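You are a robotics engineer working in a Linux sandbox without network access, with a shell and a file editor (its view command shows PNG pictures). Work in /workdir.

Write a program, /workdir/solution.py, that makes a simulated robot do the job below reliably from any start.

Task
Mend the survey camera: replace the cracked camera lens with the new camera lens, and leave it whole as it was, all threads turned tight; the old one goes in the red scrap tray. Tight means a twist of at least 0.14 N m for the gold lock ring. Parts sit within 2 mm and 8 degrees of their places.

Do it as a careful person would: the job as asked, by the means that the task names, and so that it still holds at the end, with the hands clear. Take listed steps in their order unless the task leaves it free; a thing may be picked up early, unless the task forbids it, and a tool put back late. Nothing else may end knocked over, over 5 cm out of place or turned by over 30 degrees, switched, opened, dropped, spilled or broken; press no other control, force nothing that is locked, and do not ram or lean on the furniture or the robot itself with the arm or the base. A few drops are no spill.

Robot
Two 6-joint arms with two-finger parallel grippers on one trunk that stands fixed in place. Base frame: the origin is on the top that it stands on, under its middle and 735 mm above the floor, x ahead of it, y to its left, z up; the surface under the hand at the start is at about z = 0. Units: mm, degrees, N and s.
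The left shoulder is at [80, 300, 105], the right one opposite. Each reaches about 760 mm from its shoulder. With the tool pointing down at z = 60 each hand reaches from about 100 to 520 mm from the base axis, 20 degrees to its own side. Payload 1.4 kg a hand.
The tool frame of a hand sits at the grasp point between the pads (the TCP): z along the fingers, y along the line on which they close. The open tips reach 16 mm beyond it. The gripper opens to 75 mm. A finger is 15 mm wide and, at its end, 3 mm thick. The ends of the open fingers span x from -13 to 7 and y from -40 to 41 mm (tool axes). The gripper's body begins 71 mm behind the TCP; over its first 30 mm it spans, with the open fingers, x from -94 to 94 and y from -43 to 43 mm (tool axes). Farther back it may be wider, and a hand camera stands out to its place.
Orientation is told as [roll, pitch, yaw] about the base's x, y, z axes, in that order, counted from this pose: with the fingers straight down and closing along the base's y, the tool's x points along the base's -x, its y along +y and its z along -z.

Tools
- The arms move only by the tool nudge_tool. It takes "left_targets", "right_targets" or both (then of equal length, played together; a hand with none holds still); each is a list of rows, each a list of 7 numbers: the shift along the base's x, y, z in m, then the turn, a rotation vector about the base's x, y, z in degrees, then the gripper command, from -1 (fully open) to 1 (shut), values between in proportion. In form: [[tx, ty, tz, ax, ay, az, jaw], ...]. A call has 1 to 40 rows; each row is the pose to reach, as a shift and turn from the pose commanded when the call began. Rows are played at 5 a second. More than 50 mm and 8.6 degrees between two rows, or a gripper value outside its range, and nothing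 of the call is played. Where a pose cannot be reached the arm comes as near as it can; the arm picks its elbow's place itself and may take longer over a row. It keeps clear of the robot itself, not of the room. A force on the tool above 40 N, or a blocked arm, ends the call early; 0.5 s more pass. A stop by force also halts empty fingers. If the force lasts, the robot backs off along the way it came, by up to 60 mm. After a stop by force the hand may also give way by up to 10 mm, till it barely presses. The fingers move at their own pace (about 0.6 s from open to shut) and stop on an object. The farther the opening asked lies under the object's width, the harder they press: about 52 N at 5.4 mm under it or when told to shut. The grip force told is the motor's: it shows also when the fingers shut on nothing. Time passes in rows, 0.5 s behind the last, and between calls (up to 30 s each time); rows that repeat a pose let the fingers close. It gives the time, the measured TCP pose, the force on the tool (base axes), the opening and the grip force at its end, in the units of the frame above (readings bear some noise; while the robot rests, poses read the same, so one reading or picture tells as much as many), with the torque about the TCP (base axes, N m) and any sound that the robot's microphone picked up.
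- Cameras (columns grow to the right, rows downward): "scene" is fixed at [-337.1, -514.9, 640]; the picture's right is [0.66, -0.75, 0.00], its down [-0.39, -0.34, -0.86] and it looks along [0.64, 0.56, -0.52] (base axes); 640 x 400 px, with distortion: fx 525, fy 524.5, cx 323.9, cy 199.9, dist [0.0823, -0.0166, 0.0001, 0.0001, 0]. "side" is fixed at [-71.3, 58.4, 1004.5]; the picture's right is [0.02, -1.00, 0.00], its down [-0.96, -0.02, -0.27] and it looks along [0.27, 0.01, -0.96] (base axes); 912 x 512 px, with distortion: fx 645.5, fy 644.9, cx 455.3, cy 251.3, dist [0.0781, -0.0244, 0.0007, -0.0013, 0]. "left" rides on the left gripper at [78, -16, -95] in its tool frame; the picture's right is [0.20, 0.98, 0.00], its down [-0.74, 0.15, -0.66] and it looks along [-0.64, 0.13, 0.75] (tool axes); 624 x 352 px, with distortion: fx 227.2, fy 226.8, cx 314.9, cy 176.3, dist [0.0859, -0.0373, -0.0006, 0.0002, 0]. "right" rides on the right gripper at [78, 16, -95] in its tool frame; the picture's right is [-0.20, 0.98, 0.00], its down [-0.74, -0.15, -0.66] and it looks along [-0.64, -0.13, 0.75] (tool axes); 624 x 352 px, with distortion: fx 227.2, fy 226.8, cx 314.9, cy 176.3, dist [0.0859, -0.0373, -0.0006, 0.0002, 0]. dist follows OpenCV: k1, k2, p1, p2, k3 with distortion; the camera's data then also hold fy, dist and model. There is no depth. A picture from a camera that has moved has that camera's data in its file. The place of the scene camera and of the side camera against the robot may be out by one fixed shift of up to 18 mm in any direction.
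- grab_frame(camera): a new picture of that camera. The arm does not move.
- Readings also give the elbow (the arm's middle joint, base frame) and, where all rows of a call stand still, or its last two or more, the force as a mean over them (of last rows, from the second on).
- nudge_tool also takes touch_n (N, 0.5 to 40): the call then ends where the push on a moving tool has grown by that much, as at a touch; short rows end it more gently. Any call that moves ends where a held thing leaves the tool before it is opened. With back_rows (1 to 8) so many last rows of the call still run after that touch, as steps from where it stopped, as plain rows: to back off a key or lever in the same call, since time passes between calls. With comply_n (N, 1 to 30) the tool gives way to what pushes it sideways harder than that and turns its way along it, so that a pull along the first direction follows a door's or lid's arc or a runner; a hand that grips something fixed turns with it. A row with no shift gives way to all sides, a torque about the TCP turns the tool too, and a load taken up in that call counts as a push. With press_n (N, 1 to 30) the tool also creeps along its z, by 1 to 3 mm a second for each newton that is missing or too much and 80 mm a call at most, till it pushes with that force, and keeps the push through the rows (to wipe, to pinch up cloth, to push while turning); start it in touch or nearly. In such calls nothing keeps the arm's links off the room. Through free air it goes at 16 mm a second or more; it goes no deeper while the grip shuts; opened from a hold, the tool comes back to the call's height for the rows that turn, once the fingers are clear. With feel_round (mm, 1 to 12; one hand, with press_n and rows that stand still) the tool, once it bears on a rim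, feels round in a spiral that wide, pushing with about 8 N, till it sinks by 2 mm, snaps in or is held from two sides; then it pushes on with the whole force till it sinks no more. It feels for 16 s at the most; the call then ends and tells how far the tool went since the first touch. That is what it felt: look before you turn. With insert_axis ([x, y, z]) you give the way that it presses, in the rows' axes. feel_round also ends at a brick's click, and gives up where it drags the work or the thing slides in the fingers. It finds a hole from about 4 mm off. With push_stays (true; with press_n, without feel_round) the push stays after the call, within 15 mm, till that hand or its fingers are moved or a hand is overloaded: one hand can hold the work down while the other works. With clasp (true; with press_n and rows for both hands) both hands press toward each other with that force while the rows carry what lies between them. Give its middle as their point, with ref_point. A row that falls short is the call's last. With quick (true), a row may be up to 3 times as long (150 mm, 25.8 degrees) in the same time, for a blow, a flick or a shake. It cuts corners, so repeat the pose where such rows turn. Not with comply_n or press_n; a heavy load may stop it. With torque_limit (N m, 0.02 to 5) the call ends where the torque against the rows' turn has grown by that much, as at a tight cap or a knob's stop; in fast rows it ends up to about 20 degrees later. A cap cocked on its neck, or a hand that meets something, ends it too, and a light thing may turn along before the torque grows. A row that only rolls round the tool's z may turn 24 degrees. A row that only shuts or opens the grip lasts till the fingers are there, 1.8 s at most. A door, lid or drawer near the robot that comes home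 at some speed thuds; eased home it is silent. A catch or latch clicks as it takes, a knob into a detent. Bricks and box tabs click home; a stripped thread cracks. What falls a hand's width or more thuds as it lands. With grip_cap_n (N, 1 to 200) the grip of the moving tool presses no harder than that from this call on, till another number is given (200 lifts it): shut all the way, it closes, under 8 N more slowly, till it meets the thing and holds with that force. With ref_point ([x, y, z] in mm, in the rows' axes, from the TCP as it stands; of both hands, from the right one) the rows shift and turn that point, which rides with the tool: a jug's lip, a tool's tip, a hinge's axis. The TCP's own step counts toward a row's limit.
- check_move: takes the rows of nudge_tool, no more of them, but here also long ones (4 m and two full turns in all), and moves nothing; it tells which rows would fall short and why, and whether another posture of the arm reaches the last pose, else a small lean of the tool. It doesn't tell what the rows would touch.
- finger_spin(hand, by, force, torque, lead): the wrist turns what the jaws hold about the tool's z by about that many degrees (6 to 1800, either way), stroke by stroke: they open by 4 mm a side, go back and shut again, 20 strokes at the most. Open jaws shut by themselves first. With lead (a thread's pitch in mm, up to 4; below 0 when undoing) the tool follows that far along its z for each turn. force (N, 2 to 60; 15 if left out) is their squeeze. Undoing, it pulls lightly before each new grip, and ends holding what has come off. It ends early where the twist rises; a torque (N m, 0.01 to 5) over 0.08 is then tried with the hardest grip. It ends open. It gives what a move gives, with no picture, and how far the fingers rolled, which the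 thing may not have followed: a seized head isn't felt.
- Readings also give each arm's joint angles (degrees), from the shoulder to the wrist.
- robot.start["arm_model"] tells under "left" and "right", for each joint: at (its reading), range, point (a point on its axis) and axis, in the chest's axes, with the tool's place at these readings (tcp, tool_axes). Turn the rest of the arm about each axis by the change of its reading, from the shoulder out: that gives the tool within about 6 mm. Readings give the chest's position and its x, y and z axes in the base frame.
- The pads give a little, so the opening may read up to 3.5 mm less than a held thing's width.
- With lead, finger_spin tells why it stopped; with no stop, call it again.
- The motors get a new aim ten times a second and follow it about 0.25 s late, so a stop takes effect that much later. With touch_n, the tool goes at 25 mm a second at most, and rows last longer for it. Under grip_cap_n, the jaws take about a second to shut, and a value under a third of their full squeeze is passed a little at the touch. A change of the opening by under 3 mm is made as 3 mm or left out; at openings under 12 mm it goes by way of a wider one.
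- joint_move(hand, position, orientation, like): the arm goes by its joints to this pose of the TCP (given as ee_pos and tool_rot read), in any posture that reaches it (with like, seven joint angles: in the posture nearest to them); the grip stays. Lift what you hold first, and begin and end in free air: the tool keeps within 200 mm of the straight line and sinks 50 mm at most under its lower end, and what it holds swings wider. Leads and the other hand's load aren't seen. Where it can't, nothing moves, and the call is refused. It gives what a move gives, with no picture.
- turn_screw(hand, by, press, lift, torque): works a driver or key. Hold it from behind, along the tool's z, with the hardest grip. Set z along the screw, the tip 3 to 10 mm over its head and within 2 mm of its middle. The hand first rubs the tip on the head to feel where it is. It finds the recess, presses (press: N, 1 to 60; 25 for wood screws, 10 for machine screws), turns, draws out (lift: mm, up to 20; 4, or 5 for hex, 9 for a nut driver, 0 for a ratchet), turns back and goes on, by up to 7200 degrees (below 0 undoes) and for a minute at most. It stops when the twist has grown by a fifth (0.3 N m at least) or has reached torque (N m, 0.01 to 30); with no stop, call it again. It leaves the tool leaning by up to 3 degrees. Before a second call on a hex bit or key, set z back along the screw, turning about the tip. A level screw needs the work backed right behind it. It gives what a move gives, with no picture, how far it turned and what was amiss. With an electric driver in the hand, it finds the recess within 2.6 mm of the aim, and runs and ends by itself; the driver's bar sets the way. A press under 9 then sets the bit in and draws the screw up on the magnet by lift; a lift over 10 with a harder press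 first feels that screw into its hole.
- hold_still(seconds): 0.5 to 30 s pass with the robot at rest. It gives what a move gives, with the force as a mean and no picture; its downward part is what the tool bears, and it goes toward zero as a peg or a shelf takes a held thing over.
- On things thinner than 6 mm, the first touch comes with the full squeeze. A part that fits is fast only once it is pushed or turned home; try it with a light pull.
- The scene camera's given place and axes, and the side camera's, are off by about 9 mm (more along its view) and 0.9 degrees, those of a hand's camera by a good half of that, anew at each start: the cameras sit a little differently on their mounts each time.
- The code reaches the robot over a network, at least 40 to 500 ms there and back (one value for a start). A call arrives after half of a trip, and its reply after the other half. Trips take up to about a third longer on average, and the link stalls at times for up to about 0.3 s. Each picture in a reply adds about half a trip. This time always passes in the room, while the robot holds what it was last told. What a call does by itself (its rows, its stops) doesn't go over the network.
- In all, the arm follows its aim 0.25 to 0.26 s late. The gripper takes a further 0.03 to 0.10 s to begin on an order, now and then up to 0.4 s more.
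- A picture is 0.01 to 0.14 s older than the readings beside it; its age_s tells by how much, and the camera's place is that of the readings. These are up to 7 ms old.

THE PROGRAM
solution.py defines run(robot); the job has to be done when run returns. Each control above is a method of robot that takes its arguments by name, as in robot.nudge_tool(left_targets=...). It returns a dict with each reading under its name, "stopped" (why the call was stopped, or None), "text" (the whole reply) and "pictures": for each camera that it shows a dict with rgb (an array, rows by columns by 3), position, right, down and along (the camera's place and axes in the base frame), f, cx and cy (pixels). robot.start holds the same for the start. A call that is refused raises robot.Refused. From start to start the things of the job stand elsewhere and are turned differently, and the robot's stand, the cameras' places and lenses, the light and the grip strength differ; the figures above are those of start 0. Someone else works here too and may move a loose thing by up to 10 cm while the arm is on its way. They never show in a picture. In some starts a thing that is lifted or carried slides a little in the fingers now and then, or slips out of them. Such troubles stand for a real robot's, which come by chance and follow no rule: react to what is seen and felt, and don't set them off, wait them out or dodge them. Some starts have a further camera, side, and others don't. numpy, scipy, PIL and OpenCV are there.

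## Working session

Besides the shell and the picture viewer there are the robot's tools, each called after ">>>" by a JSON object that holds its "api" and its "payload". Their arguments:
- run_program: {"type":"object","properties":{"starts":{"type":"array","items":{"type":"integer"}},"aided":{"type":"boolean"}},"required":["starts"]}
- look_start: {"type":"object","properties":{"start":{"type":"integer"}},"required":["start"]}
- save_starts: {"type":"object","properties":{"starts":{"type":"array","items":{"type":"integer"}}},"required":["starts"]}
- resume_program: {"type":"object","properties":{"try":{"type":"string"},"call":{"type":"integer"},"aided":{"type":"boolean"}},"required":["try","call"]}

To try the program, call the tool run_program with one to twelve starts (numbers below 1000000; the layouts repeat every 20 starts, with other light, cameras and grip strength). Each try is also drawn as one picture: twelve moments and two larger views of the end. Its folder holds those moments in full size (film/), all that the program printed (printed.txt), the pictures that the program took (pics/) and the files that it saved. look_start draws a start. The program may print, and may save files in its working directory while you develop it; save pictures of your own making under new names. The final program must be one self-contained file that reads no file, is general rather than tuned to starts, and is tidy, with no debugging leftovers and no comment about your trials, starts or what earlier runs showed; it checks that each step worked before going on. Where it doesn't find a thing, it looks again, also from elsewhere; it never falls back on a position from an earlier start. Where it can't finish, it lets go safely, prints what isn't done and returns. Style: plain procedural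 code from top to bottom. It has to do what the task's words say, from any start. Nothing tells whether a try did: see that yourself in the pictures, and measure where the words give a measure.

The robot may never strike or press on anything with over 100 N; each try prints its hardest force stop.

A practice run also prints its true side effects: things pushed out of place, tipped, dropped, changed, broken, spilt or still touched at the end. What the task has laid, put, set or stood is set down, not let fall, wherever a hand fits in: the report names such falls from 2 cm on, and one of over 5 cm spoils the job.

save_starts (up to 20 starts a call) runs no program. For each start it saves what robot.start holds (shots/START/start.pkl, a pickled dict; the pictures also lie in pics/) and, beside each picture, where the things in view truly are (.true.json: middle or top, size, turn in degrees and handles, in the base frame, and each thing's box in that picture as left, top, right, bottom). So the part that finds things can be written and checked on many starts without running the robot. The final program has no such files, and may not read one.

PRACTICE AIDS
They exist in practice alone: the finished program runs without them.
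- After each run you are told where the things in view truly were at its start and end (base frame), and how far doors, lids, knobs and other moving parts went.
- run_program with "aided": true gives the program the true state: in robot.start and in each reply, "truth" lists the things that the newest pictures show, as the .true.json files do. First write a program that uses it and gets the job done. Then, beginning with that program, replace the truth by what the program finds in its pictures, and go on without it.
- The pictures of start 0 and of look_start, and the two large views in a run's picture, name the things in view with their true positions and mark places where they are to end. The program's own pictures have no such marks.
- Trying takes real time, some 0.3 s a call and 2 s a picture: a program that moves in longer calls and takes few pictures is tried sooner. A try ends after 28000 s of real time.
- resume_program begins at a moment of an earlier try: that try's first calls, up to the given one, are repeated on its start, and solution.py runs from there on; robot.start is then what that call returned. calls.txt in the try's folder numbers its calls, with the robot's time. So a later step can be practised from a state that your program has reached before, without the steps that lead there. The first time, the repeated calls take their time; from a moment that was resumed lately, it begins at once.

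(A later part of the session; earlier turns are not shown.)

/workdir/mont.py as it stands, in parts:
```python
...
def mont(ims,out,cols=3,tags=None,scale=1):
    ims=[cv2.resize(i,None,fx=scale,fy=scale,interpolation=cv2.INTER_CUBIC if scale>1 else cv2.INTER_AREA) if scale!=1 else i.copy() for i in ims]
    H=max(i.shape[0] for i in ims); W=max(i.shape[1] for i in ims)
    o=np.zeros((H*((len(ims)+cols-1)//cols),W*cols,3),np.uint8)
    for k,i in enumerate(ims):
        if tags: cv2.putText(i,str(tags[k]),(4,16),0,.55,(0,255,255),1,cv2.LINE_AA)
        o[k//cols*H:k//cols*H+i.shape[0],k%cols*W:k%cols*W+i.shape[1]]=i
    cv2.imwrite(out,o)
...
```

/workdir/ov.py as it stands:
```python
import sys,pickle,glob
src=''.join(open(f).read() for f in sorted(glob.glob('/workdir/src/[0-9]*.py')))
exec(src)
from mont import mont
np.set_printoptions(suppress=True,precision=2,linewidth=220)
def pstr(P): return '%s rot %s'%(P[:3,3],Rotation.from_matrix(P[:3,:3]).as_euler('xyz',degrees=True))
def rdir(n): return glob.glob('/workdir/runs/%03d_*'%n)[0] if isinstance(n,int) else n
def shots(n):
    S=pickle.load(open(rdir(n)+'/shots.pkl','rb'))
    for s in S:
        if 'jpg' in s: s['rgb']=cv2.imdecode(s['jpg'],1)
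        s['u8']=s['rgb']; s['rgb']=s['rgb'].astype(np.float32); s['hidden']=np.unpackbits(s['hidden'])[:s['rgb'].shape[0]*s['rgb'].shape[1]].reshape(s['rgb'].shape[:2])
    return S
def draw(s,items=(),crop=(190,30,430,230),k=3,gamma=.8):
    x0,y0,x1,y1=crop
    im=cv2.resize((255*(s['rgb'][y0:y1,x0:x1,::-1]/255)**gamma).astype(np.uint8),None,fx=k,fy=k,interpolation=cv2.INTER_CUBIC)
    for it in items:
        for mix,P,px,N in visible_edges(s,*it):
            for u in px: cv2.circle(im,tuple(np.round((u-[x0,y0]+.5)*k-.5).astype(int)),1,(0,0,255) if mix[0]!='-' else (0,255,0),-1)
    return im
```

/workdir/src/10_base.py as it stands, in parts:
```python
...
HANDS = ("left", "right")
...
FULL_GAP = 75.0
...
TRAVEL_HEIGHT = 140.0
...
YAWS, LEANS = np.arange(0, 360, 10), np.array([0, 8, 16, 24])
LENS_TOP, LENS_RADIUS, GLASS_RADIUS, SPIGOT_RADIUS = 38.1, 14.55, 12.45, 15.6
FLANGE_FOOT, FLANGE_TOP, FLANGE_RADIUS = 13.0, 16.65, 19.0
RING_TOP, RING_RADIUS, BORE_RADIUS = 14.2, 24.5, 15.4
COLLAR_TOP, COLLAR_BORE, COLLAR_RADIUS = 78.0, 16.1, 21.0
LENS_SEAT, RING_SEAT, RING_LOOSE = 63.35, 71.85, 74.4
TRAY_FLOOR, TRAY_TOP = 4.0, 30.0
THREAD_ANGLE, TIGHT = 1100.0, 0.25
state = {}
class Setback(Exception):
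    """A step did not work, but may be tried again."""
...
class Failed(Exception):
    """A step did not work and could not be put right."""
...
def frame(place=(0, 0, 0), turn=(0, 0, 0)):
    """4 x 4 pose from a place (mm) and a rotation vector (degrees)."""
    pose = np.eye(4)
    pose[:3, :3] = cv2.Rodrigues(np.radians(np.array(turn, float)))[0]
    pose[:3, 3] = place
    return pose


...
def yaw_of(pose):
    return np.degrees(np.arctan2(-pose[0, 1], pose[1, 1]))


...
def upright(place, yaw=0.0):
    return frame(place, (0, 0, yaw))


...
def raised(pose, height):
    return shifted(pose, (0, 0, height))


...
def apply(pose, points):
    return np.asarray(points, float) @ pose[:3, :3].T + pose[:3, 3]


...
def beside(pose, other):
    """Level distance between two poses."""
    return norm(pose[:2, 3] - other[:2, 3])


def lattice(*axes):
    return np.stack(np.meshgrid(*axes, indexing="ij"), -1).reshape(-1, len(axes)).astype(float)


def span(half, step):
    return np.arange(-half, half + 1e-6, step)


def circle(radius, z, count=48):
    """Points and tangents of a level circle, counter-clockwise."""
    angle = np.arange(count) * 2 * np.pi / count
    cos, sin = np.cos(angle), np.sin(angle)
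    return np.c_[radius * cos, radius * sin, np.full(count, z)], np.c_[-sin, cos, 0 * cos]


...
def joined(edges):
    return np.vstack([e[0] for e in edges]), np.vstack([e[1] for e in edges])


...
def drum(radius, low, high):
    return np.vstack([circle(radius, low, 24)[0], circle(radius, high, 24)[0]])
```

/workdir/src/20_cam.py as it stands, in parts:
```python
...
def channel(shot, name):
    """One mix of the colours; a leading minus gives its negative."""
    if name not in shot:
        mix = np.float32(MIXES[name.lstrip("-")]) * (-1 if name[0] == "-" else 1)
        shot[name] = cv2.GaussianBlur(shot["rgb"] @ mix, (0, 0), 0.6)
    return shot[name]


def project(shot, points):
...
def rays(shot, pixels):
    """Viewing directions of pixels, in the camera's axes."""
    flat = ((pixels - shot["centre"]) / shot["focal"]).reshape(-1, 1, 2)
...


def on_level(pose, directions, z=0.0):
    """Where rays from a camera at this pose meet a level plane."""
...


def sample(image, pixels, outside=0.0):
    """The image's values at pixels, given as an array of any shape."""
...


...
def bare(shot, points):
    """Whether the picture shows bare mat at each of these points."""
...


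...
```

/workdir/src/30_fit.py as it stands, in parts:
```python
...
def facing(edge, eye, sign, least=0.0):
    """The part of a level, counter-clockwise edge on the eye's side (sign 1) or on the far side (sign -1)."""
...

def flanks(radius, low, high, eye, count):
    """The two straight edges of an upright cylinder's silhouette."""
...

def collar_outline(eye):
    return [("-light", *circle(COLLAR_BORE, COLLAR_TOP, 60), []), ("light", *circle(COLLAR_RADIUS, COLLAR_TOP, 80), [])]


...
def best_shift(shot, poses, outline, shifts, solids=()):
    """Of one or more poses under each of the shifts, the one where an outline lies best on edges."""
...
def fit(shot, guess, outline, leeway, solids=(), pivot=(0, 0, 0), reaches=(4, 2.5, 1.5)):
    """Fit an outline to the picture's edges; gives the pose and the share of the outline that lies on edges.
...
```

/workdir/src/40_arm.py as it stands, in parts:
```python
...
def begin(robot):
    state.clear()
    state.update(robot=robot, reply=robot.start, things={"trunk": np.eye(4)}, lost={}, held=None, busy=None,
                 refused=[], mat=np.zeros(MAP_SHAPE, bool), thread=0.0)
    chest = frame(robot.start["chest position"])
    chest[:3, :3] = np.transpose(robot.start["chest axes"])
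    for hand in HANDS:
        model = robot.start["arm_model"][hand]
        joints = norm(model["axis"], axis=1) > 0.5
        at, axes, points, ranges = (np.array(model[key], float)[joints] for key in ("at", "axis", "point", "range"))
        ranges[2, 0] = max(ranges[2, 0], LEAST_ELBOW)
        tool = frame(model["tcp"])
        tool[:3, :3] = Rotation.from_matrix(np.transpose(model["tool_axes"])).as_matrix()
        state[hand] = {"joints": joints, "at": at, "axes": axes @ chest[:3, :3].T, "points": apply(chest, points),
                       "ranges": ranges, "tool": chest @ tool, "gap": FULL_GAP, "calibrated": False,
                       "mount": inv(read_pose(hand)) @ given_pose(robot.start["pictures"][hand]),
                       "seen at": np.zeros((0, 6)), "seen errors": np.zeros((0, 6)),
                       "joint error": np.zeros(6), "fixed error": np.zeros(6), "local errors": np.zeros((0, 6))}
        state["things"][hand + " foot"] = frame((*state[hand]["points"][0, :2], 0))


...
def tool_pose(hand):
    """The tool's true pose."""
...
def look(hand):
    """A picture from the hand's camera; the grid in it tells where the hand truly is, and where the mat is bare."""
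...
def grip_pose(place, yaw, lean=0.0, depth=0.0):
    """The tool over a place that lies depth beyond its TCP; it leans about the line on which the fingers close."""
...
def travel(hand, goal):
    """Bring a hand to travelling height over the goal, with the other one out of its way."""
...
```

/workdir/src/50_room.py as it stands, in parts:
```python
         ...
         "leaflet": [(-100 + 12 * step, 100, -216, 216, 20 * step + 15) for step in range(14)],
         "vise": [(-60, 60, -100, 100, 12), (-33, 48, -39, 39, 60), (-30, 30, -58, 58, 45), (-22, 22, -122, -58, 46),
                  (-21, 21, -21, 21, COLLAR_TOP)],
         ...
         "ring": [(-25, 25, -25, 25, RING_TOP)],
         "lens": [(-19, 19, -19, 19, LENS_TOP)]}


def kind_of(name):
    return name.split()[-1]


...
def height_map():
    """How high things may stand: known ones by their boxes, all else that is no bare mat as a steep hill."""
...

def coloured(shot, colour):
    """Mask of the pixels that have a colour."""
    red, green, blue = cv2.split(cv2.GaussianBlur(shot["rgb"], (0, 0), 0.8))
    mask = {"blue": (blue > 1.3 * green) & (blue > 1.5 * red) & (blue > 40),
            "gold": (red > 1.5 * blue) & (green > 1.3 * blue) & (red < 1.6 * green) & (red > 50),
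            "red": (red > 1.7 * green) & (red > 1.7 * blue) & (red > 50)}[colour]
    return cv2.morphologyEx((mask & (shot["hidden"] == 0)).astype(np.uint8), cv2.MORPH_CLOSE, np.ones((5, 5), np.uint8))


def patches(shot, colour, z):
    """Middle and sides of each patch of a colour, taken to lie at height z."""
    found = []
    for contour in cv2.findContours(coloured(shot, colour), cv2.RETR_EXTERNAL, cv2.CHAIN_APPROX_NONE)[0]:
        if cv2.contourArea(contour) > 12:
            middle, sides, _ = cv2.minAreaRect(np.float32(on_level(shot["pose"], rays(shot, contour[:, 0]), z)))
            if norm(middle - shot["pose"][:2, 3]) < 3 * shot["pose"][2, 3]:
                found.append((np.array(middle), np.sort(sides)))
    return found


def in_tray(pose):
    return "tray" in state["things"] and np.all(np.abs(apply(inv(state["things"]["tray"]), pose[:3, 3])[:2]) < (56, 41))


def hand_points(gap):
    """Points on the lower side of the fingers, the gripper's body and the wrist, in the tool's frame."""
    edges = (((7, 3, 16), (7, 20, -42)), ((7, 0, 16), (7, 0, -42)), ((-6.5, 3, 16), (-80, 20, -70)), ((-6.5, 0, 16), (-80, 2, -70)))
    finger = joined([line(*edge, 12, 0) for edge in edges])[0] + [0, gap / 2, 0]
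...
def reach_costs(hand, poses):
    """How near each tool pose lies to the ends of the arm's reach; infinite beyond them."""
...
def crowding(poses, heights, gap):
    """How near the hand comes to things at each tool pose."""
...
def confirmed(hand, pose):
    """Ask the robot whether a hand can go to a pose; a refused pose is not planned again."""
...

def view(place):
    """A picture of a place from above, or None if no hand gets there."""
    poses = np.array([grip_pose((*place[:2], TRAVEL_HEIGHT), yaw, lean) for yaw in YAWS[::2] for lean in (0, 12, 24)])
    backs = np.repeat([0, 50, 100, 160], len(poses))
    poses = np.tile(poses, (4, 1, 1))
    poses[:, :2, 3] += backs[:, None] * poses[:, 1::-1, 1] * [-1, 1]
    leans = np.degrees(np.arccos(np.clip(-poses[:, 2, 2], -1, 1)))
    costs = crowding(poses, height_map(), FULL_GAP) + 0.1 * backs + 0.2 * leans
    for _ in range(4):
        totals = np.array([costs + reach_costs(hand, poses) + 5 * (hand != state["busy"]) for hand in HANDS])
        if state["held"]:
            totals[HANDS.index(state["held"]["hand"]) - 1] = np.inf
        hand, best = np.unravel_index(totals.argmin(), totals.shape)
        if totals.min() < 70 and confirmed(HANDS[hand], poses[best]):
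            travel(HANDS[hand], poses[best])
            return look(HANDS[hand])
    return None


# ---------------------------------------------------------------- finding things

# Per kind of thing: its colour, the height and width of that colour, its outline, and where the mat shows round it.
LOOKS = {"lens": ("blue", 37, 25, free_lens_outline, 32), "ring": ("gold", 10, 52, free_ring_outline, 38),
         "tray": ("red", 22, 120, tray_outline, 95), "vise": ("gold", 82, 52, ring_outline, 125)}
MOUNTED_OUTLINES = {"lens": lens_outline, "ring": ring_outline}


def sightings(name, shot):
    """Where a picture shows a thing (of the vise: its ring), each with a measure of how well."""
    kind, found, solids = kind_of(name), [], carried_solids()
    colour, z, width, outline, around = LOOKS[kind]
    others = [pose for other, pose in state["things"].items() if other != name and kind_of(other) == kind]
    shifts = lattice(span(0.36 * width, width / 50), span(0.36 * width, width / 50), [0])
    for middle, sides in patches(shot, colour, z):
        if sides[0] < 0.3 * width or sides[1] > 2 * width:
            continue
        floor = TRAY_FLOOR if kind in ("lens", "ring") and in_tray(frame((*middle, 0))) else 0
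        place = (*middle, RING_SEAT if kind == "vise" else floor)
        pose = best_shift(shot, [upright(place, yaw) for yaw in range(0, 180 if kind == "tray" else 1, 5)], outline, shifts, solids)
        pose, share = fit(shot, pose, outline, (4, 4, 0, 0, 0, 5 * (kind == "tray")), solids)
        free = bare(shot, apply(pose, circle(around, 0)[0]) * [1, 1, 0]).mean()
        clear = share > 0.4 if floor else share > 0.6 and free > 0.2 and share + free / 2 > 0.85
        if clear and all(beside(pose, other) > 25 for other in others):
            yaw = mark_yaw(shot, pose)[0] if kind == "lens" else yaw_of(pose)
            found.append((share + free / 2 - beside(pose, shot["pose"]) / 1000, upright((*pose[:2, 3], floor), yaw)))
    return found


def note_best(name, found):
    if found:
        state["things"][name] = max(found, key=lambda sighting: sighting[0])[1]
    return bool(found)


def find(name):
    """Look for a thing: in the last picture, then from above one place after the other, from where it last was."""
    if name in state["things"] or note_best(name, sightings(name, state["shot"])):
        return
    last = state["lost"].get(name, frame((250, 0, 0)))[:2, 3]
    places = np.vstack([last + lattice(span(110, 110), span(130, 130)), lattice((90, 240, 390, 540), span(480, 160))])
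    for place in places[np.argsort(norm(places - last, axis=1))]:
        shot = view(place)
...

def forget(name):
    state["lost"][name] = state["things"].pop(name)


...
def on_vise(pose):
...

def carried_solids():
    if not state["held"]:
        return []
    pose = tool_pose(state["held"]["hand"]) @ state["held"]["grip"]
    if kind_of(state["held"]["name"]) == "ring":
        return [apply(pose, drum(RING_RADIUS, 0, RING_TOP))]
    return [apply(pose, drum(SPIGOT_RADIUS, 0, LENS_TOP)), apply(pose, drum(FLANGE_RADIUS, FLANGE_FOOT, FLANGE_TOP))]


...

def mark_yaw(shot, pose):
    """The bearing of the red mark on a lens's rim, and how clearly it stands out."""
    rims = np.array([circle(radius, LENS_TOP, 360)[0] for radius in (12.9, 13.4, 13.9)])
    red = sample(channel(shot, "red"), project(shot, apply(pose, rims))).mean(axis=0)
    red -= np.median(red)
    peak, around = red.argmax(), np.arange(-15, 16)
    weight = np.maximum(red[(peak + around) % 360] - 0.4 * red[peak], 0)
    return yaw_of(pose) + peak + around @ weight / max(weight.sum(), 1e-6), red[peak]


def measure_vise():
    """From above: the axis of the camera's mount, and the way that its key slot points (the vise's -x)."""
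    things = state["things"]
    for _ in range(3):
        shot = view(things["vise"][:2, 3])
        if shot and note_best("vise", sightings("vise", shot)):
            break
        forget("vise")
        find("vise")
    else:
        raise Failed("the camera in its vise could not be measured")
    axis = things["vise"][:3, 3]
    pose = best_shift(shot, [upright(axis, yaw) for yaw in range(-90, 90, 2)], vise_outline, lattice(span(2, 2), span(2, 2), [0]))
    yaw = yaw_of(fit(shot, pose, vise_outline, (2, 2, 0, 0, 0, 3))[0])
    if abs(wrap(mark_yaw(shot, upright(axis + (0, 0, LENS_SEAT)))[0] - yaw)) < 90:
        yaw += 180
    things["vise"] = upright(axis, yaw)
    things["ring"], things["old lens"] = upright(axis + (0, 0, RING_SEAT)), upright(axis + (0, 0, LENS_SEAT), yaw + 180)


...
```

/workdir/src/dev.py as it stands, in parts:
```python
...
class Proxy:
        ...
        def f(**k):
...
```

View /workdir/v/a.png

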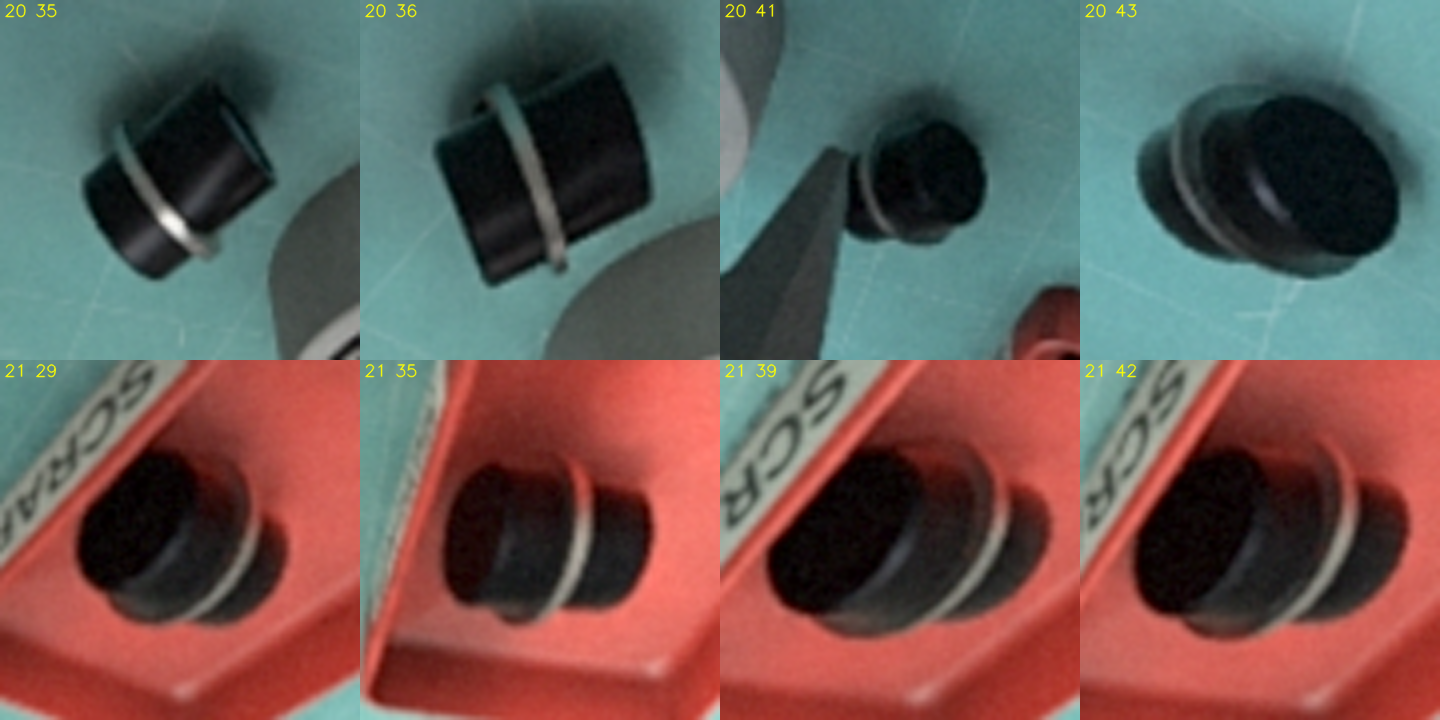

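View /workdir/start0/pics/000_scene.png

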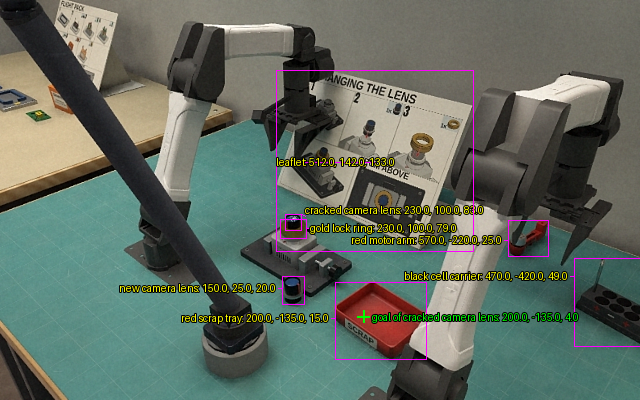

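```bash
cd /workdir; rm -rf old/src3; cp -r src old/src3; python3 - <<'E'
def edit(p,pairs):
    s=open(p).read()
    for a,b in pairs:
        if isinstance(a,tuple):
            i=s.index(a[0]); j=s.index(a[1],i) if a[1] else len(s); s=s[:i]+b+s[j:]
        else:
            assert s.count(a)==1,(p,a,s.count(a)); s=s.replace(a,b)
    open(p,'w').write(s)
import inspect
open('ed.py','w').write('''def edit(p,pairs):
    s=open(p).read()
    for a,b in pairs:
        if isinstance(a,tuple):
            i=s.index(a[0]); j=s.index(a[1],i) if a[1] else len(s); s=s[:i]+b+s[j:]
        else:
            assert s.count(a)==1,(p,a,s.count(a)); s=s.replace(a,b)
    open(p,'w').write(s)
''')
edit('src/10_base.py',[("RING_TOP, RING_RADIUS, BORE_RADIUS = 14.2, 24.5, 15.4","RING_TOP, RING_RADIUS, BORE_RADIUS, LIP_FOOT, THREAD_RADIUS = 14.2, 24.5, 15.4, 11.7, 21.0"),
("TRAY_FLOOR, TRAY_TOP = 4.0, 30.0","TRAY_FLOOR, TRAY_TOP, PLATE_TOP = 4.0, 30.0, 12.0")])
edit('src/30_fit.py',[("def collar_outline(eye):",'''def silhouette_end(radius, z, eye, side):
    """The curved edge of a cylinder's silhouette at its top (side 1) or foot (side -1), seen from anywhere."""
    over = np.sign(eye[2] - z)
    points, tangents = facing(circle(radius, z, 60), eye, -over * side)
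    return points, over * tangents


def fallen_lens_outline(eye):
    band, flange = [circle(FLANGE_RADIUS, z, 60) for z in (FLANGE_FOOT, FLANGE_TOP)], drum(FLANGE_RADIUS, FLANGE_FOOT, FLANGE_TOP)
    barrel = joined([flanks(LENS_RADIUS, FLANGE_TOP + 2, LENS_TOP, eye, 10), silhouette_end(LENS_RADIUS, LENS_TOP, eye, 1)])
    spigot = joined([flanks(SPIGOT_RADIUS, 0, FLANGE_FOOT - 2, eye, 6), silhouette_end(SPIGOT_RADIUS, 0, eye, -1)])
    return [("-light", *barrel, [flange] * int(eye[2] < FLANGE_TOP)), ("-light", *spigot, [flange] * int(eye[2] > FLANGE_FOOT)),
            ("light", *facing(band[0], eye, 1, 0.6), []), ("-light", *facing(band[1], eye, 1, 0.6), [])]


def fallen_ring_outline(eye):
    edges = [flanks(RING_RADIUS, 0, RING_TOP, eye, 5), silhouette_end(RING_RADIUS, RING_TOP, eye, 1),
             silhouette_end(RING_RADIUS, 0, eye, -1)]
    bores = ((THREAD_RADIUS, 0), (BORE_RADIUS, LIP_FOOT), (BORE_RADIUS, RING_TOP))
    for radius, z in bores:
        points, tangents = circle(radius, z, 60)
        through = np.all([norm((eye + (points - eye) * (level - eye[2]) / (z - eye[2]))[:, :2], axis=1) < width + 0.01
                          for width, level in bores], axis=0)
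        edges.append((points[through], np.sign(z - eye[2]) * tangents[through]))
    return [("gold", *joined(edges), [])]


# How a lens or the ring may come to rest: its own frame in a level one. Where it lies, its top points along x.
RESTS = {"lens": np.eye(4), "ring": np.eye(4),
         "lying lens": frame((0, 0, 19.4), (0, 103, 0)) @ frame((0, 0, -(FLANGE_FOOT + FLANGE_TOP) / 2)),
         "standing ring": frame((0, 0, RING_RADIUS), (0, 90, 0)) @ frame((0, 0, -RING_TOP / 2)),
         "flipped lens": frame((0, 0, LENS_TOP), (0, 180, 0)), "flipped ring": frame((0, 0, RING_TOP), (0, 180, 0))}


def resting(kind, outline):
    """An outline as it comes out in one of these level frames."""
    rest = RESTS[kind]
    return lambda eye: [(mix, apply(rest, points), tangents @ rest[:3, :3].T, [apply(rest, solid) for solid in solids])
                        for mix, points, tangents, solids in outline(apply(inv(rest), eye))]


def collar_outline(eye):''')])
edit('src/40_arm.py',[('lost={}, held=None, busy=None,\n                 refused=[]','kinds={}, lost={}, held=None,\n                 busy=None, refused=[]')])
edit('src/50_room.py',[
('''         "lens": [(-19, 19, -19, 19, LENS_TOP)]}''','''         "flipped ring": [(-25, 25, -25, 25, RING_TOP)],
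         "standing ring": [(-8, 8, -25, 25, 2 * RING_RADIUS)],
         "lens": [(-19, 19, -19, 19, LENS_TOP)],
         "flipped lens": [(-19, 19, -19, 19, LENS_TOP)],
         "lying lens": [(-19, 26, -19, 19, 2 * FLANGE_RADIUS)]}'''),
('(-60, 60, -100, 100, 12)','(-60, 60, -100, 100, PLATE_TOP)'),
('''def kind_of(name):
    return name.split()[-1]
''','''def sort_of(name):
    return name.split()[-1]


def kind_of(name):
    """A thing's sort, together with the way that it rests if it has fallen over."""
    return state["kinds"].get(name, sort_of(name))
'''),
(('def coloured(','def in_tray('),'''def patches(shot, colour, z):
    """Middle and sides of each patch of a colour, taken to lie at height z."""
    red, green, blue = cv2.split(cv2.GaussianBlur(shot["rgb"], (0, 0), 0.8))
    mask = {"blue": (blue > 1.3 * green) & (blue > 1.5 * red) & (blue > 40),
            "gold": (red > 1.5 * blue) & (green > 1.3 * blue) & (red < 1.6 * green) & (red > 50),
            "red": (red > 1.7 * green) & (red > 1.7 * blue) & (red > 50),
            "dark": np.maximum(red, green) < 0.3 * np.percentile(green, 80)}[colour]
    mask = cv2.morphologyEx((mask & (shot["hidden"] == 0)).astype(np.uint8), cv2.MORPH_CLOSE, np.ones((7, 7), np.uint8))
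    found = []
    for contour in cv2.findContours(mask, cv2.RETR_EXTERNAL, cv2.CHAIN_APPROX_NONE)[0]:
        if cv2.contourArea(contour) > 12:
            middle, sides, _ = cv2.minAreaRect(np.float32(on_level(shot["pose"], rays(shot, contour[:, 0]), z)))
            if norm(middle - shot["pose"][:2, 3]) < 3 * shot["pose"][2, 3]:
                found.append((np.array(middle), np.sort(sides)))
    return found


'''),
(('def view(place):','# ---------------------------------------------------------------- finding'),'''def view(place):
    """A picture of a place from above, or None if no hand gets there."""
    options = lattice(YAWS[::2], (0, 12, 24), (0, 50, 100))
    poses = np.array([upright(place, yaw) @ grip_pose((-back, 0, 0), 0, lean, (TRAVEL_HEIGHT - place[2]) / np.cos(np.radians(lean)))
                      for yaw, lean, back in options])
    costs = crowding(poses, height_map(), FULL_GAP)
    costs = np.where(costs < 15, costs + options @ (0, 0.2, 0.15), np.inf)
    for _ in range(4):
        totals = np.array([costs + reach_costs(hand, poses) + 5 * (hand != state["busy"]) for hand in HANDS])
        if state["held"]:
            totals[HANDS.index(state["held"]["hand"]) - 1] = np.inf
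        hand, best = np.unravel_index(totals.argmin(), totals.shape)
        if totals.min() < 70 and confirmed(HANDS[hand], poses[best]):
            travel(HANDS[hand], poses[best])
            return look(HANDS[hand])
    return None


'''),
(('# Per kind of thing: its colour','def forget(name):'),'''# Per kind of thing: its colour, the height and width of that colour, its outline, and where the mat shows round it.
LOOKS = {"tray": ("red", 22, 120, tray_outline, 95), "vise": ("gold", 82, 52, ring_outline, 125),
         "lens": ("blue", 37, 25, free_lens_outline, 32), "ring": ("gold", 10, 52, free_ring_outline, 38),
         "lying lens": ("dark", 19, 40, resting("lying lens", fallen_lens_outline), 38),
         "flipped lens": ("dark", 22, 40, resting("flipped lens", fallen_lens_outline), 32),
         "standing ring": ("gold", 28, 42, resting("standing ring", fallen_ring_outline), 38),
         "flipped ring": ("gold", 10, 52, resting("flipped ring", fallen_ring_outline), 38)}
# The kinds whose outline changes with their yaw, and the yaws to try.
POINTING = {"tray": range(0, 180, 5), "lying lens": YAWS, "standing ring": YAWS}
# Per sort of thing on the mount: its outline and the height at which it rests loose.
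MOUNTED = {"lens": (lens_outline, LENS_SEAT), "ring": (ring_outline, RING_LOOSE)}


def floor_at(place):
    """The height of what a loose thing would rest on at a place: the mat, the tray's floor or the vise's plate."""
    pose = frame((*place[:2], 0))
    if "vise" in state["things"] and np.all(np.abs(apply(inv(state["things"]["vise"]), pose[:3, 3])[:2]) < (60, 100)):
        return PLATE_TOP
    return TRAY_FLOOR if in_tray(pose) else 0.0


def sightings_as(kind, shot, fallen):
    """Poses at which a picture shows a kind of thing (of the vise: its ring), each with a measure of how well."""
    colour, z, width, outline, around = LOOKS[kind]
    shifts, solids = lattice(span(0.36 * width, width / 40), span(0.36 * width, width / 40), [0]), carried_solids()
    for middle, sides in patches(shot, colour, z):
        if sides[0] < 0.3 * width or sides[1] > 2 * width:
            continue
        floor = floor_at(middle) if fallen else 0.0
        place = (*middle, RING_SEAT if kind == "vise" else floor)
        pose = best_shift(shot, [upright(place, yaw) for yaw in POINTING.get(kind, [0])], outline, shifts, solids)
        pose, share = fit(shot, pose, outline, (4, 4, 0, 0, 0, 5 * (kind in POINTING)), solids)
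        free = bare(shot, apply(pose, circle(around, 0)[0]) * [1, 1, 0]).mean()
        if share > 0.55 if floor else share > 0.6 and free > 0.2 and share + free / 2 > 0.85:
            yield share + free / 2 - beside(pose, shot["pose"]) / 1000, upright((*pose[:2, 3], floor), yaw_of(pose))


def sightings(name, shot):
    """Where a picture shows a thing: how well, at what pose and as what kind. A lost one may lie in any way."""
    sort, things = sort_of(name), state["things"]
    fallen = name in state["lost"] and sort in MOUNTED
    kinds = [kind for kind in LOOKS if sort_of(kind) == sort] if fallen else [sort]
    found = [(score, pose, kind) for kind in kinds for score, pose in sightings_as(kind, shot, fallen)]
    if fallen:
        outline, seat = MOUNTED[sort]
        pose = best_shift(shot, raised(things["vise"], seat), outline, lattice(span(2, 1), span(2, 1), np.arange(6)))
        pose, share = fit(shot, pose, outline, (2, 2, 3, 0, 0, 0))
        if share > 0.55 and on_vise(pose):
            found.append((share + 0.5, pose, sort))
    others = [pose for other, pose in things.items() if other != name and sort_of(other) == sort]
    return [(score, upright(pose[:3, 3], mark_yaw(shot, pose)[0]) if kind == "lens" else pose, kind)
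            for score, pose, kind in found if all(beside(pose, other) > 25 for other in others)]


def note_best(name, found):
    if found:
        _, state["things"][name], state["kinds"][name] = max(found, key=lambda sighting: sighting[0])
    return bool(found)


def find(name):
    """Look for a thing: in the last picture, then from above one place after the other, from where it last was."""
    if name in state["things"]:
        return
    last = state["lost"].get(name, frame((300, 0, 0)))[:3, 3] * (1, 1, 0)
    places = np.vstack([last + lattice(span(110, 110), span(130, 130), [0]), lattice((90, 240, 390, 540), span(480, 160), [0])])
    found = sightings(name, state["shot"])
    for place in places[np.argsort(norm(places - last, axis=1))]:
        if found:
            break
        shot = view(place)
        found = sightings(name, shot) if shot else []
    if not note_best(name, found):
        raise Failed(f"the {name} was not found")
    shot = view(state["things"][name][:3, 3])
    note_best(name, (shot and sightings(name, shot)) or found)


'''),
(('def carried_solids():','def mark_yaw('),'''def solids_of(name, pose):
    pose = pose @ RESTS[kind_of(name)]
    if name == "ring":
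        return [apply(pose, drum(RING_RADIUS, 0, RING_TOP))]
    return [apply(pose, drum(SPIGOT_RADIUS, 0, LENS_TOP)), apply(pose, drum(FLANGE_RADIUS, FLANGE_FOOT, FLANGE_TOP))]


def held_pose():
    return tool_pose(state["held"]["hand"]) @ state["held"]["grip"]


def carried_solids():
    return solids_of(state["held"]["name"], held_pose()) if state["held"] else []


def refit(name, shot, reach=5.0, rise=0.0):
    """Measure a thing anew near where it was; rise: how far its height may have changed."""
    pose, kind = state["things"][name], kind_of(name)
    mounted, turn = on_vise(pose), 10 * (kind in POINTING)
    outline = MOUNTED[kind][0] if mounted else LOOKS[kind][3]
    poses = [pose @ upright((0, 0, 0), yaw) for yaw in span(2 * turn, 10)]
    pose = best_shift(shot, poses, outline, lattice(span(reach, 1), span(reach, 1), span(rise, 1)), carried_solids())
    pose, share = fit(shot, pose, outline, (3, 3, rise, 0, 0, turn), carried_solids())
    if share < (0.3 if pose[2, 3] > 2 else 0.5):
        if not mounted:
            forget(name)
        raise Setback(f"the {name} is not where it was")
    state["things"][name] = pose
    return pose


'''),
(('    things = state["things"]\n    for _ in range(3):\n        shot = view(','    pose = best_shift(shot, [upright(axis'),'''    things = state["things"]
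    find("vise")
    ring = raised(things["vise"], RING_SEAT)
    shot, share = view(ring[:3, 3]), 0.0
    if shot:
        ring = best_shift(shot, ring, ring_outline, lattice(span(8, 1), span(8, 1), [0]))
        ring, share = fit(shot, ring, ring_outline, (3, 3, 0, 0, 0, 0))
    if share < 0.55:
        forget("vise")
        raise Setback("the camera in its vise could not be measured")
    axis = ring[:3, 3] * (1, 1, 0)
'''),
])
E
cat > t17.py <<'E'
from ov import *
import time
def setup(s,name):
    state.clear(); state.update(things={k:v for k,v in s['things'].items() if k!=name},kinds={},lost={name:np.eye(4)},held=None)
def tr(s,name):
    for o in s['truth'] or []:
        if o['name'].startswith({'ring':'gold','old lens':'crack','new lens':'new'}[name]): return o
def show(r,name,idx):
    S=shots(r)
    for i in idx:
        if i>=len(S): break
        s=S[i]; setup(s,name); t=time.time(); F=sightings(name,s); o=tr(s,name)
        print(r[5:],i,o and (o['tilt'],int(norm(s['pose'][:3,3]-o['centre']))),[(k,round(float(a),2),o and int(norm(p[:2,3]-o['centre'][:2])),int(yaw_of(p))) for a,p,k in sorted(F,key=lambda f:-f[0])[:4]],'%.1fs'%(time.time()-t))
if __name__=='__main__':
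    show('runs/019_start20','new lens',range(30,46))
    show('runs/019_start21','old lens',range(26,40))
    show('runs/018_start15','ring',range(18,26))
E
python3 t17.py
```

```text
019_start20 30 (0, 202) [('lens', 0.94, 0, -79)] 0.4s
019_start20 31 (0, 155) [('lens', 1.15, 0, -78)] 0.3s
019_start20 32 (0, 132) [] 0.0s
019_start20 33 (0, 132) [] 0.0s
019_start20 34 (0, 132) [] 0.0s
019_start20 35 (103, 241) [('lying lens', 1.17, 4, -125)] 1.1s
019_start20 36 (103, 224) [('lying lens', 1.17, 4, -125)] 0.9s
019_start20 37 (103, 219) [] 0.0s
019_start20 38 (103, 308) [('lying lens', 1.07, 4, -122)] 0.5s
019_start20 39 (103, 177) [] 0.0s
019_start20 40 (103, 177) [('lying lens', 0.38, 475, -132)] 0.7s
019_start20 41 (103, 286) [] 0.9s
019_start20 42 (103, 233) [] 1.5s
019_start20 43 (103, 282) [('lying lens', 1.1, 3, -122)] 2.2s
019_start20 44 (103, 198) [] 0.3s
019_start20 45 (103, 170) [] 0.3s
019_start21 26 (103, 199) [('lying lens', 0.57, 2, -13), ('flipped lens', 0.5, 2, 0)] 1.1s
019_start21 27 (103, 202) [('lying lens', 0.6, 2, -13)] 0.8s
019_start21 28 (103, 197) [] 0.3s
019_start21 29 (103, 239) [('lying lens', 0.63, 2, -15)] 0.3s
019_start21 30 (103, 204) [('lying lens', 0.61, 254, 178)] 0.2s
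019_start21 31 (103, 219) [] 0.3s
019_start21 32 (103, 219) [('lens', 1.17, 236, -4), ('lying lens', 0.57, 307, -147)] 1.2s
019_start21 33 (103, 235) [] 0.4s
019_start21 34 (103, 228) [] 1.0s
019_start21 35 (103, 240) [('lying lens', 0.79, 3, -16)] 0.3s
019_start21 36 (103, 222) [] 0.0s
019_start21 37 (103, 246) [] 1.0s
019_start21 38 (103, 206) [('lying lens', 0.58, 252, 168)] 0.5s
019_start21 39 (103, 260) [('lying lens', 0.62, 2, -15)] 0.3s
018_start15 18 (180, 206) [] 0.0s
018_start15 19 (180, 218) [] 0.0s
018_start15 20 (180, 220) [] 0.0s
018_start15 21 (180, 248) [] 0.4s
018_start15 22 (180, 200) [('ring', 1.15, 1, 0), ('flipped ring', 0.86, 1, 0)] 0.2s
018_start15 23 (180, 231) [('ring', 1.18, 1, 0), ('flipped ring', 1.11, 1, 0)] 0.3s
018_start15 24 (180, 166) [('ring', 1.08, 0, 0), ('flipped ring', 0.93, 1, 0)] 0.3s
018_start15 25 (180, 140) [('ring', 0.97, 0, 0), ('flipped ring', 0.79, 1, 0)] 0.4s
```

```bash
cd /workdir; cat > t18.py <<'E'
from t17 import *
ims=[];tags=[]
def add(r,name,i,k=0,kind=None):
    s=shots(r)[i]; setup(s,name); F=sorted(sightings(name,s),key=lambda f:-f[0]); F=[f for f in F if kind in(None,f[2])]; a,p,kind=F[k]
    o=LOOKS[kind][3] if p[2,3]<30 else MOUNTED[kind][0]
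    u=np.clip(project(s,p[:3,3]+[0,0,12]).astype(int),50,[574,302]); ims.append(draw(s,[(p,o)],crop=(u[0]-50,u[1]-50,u[0]+50,u[1]+50),k=4)); tags.append('%s %d %s'%(r[-2:],i,kind))
for i in(23,24,25): add('runs/018_start15','ring',i,kind='flipped ring')
add('runs/019_start20','new lens',36)
add('runs/019_start20','new lens',40)
add('runs/019_start21','old lens',30)
add('runs/019_start21','old lens',32)
add('runs/019_start21','old lens',32,1)
mont(ims,'v/a.png',4,tags)
E
python3 t18.py
```

```text
(no output)
```

View /workdir/v/a.png

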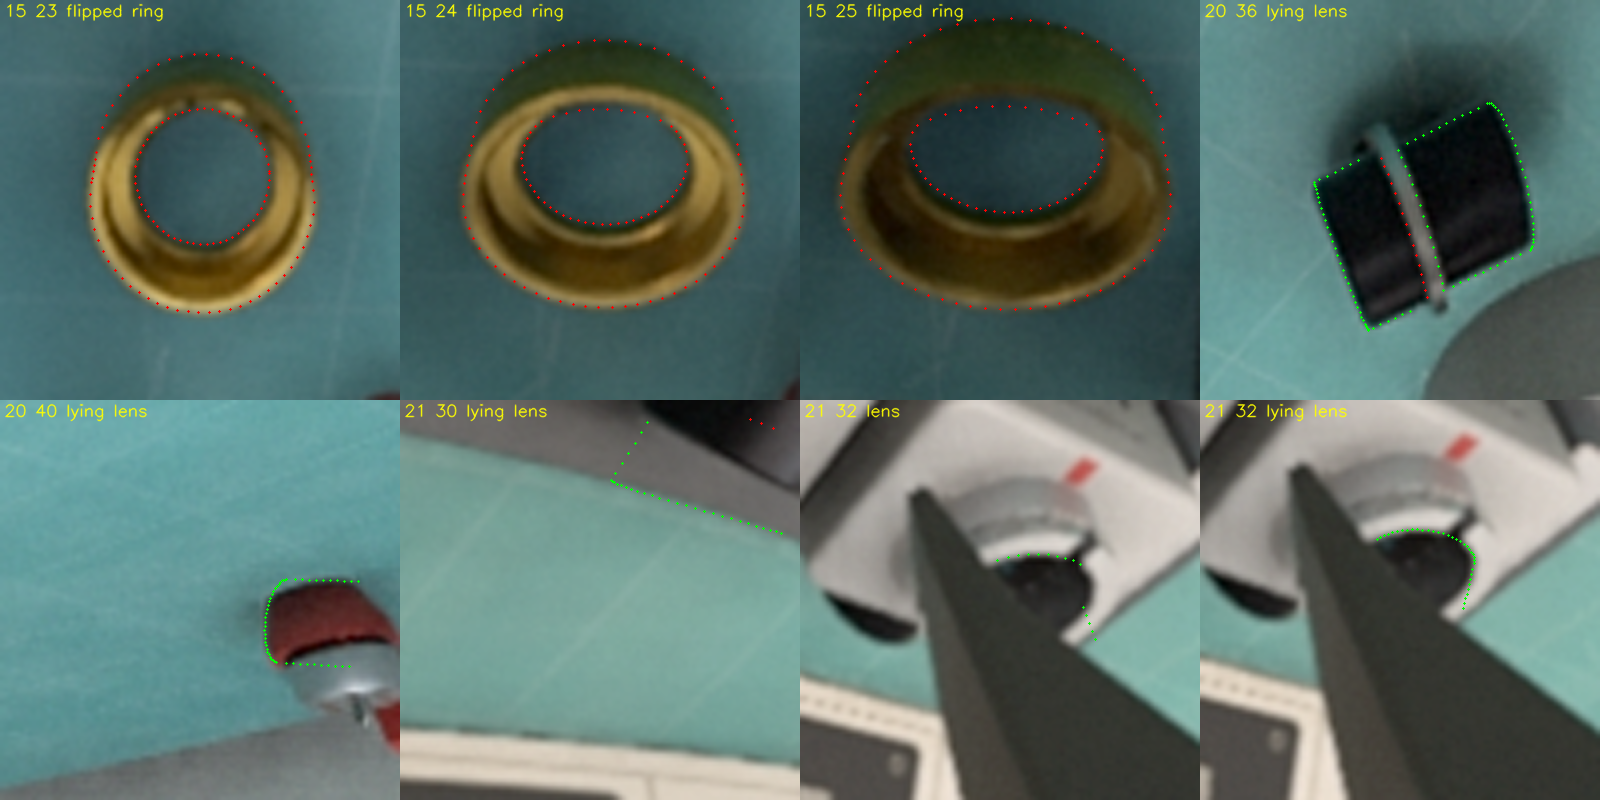

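```bash
cd /workdir; cat > t19.py <<'E'
from t17 import *
def flipped(shot,pose):
    gold=[np.mean([sample(channel(shot,"gold"),project(shot,apply(pose,circle(r,z)[0]))) for r in (10,12,14)]) for z in (1,RING_TOP-1)]
    return gold[1]-gold[0]
R={0:[],180:[]}
for r in ['runs/018_start15','runs/017_start13','runs/019_start20','runs/019_start21','runs/019_start24','runs/019_start26','runs/018_start16','runs/018_start4']:
    for i,s in enumerate(shots(r)):
        o=tr(s,'ring')
        if not o or o['centre'][2]>8 or s['held'] or s['tool'][2,3]<100: continue
        setup(s,'ring')
        for a,p in sightings_as('ring',s,True):
            if norm(p[:2,3]-o['centre'][:2])<8: R[o['tilt']].append((round(float(flipped(s,p)),1),int(np.degrees(np.arctan2(beside(p,s['pose']),s['pose'][2,3])))))
for k in R: print(k,sorted(R[k]))
E
python3 t19.py
```

```text
0 [(-46.6, 40), (-44.2, 41), (-43.2, 36), (-42.5, 31), (-42.2, 34), (-36.3, 26), (-36.0, 26), (-32.8, 45), (-32.7, 23), (-30.9, 27), (-29.8, 29), (-29.6, 22), (-23.4, 21), (-19.3, 22), (-17.8, 51), (-17.7, 52), (-17.3, 67), (-15.7, 21), (-15.1, 21), (-14.1, 41), (-13.6, 63), (-10.2, 64), (-9.3, 63), (-9.1, 66), (-8.1, 66), (-6.9, 68), (-3.9, 70)]
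180 [(5.8, 13), (19.4, 23), (20.4, 24), (21.1, 23), (21.5, 25), (21.7, 24), (21.9, 70), (23.4, 23), (23.6, 24)]
```

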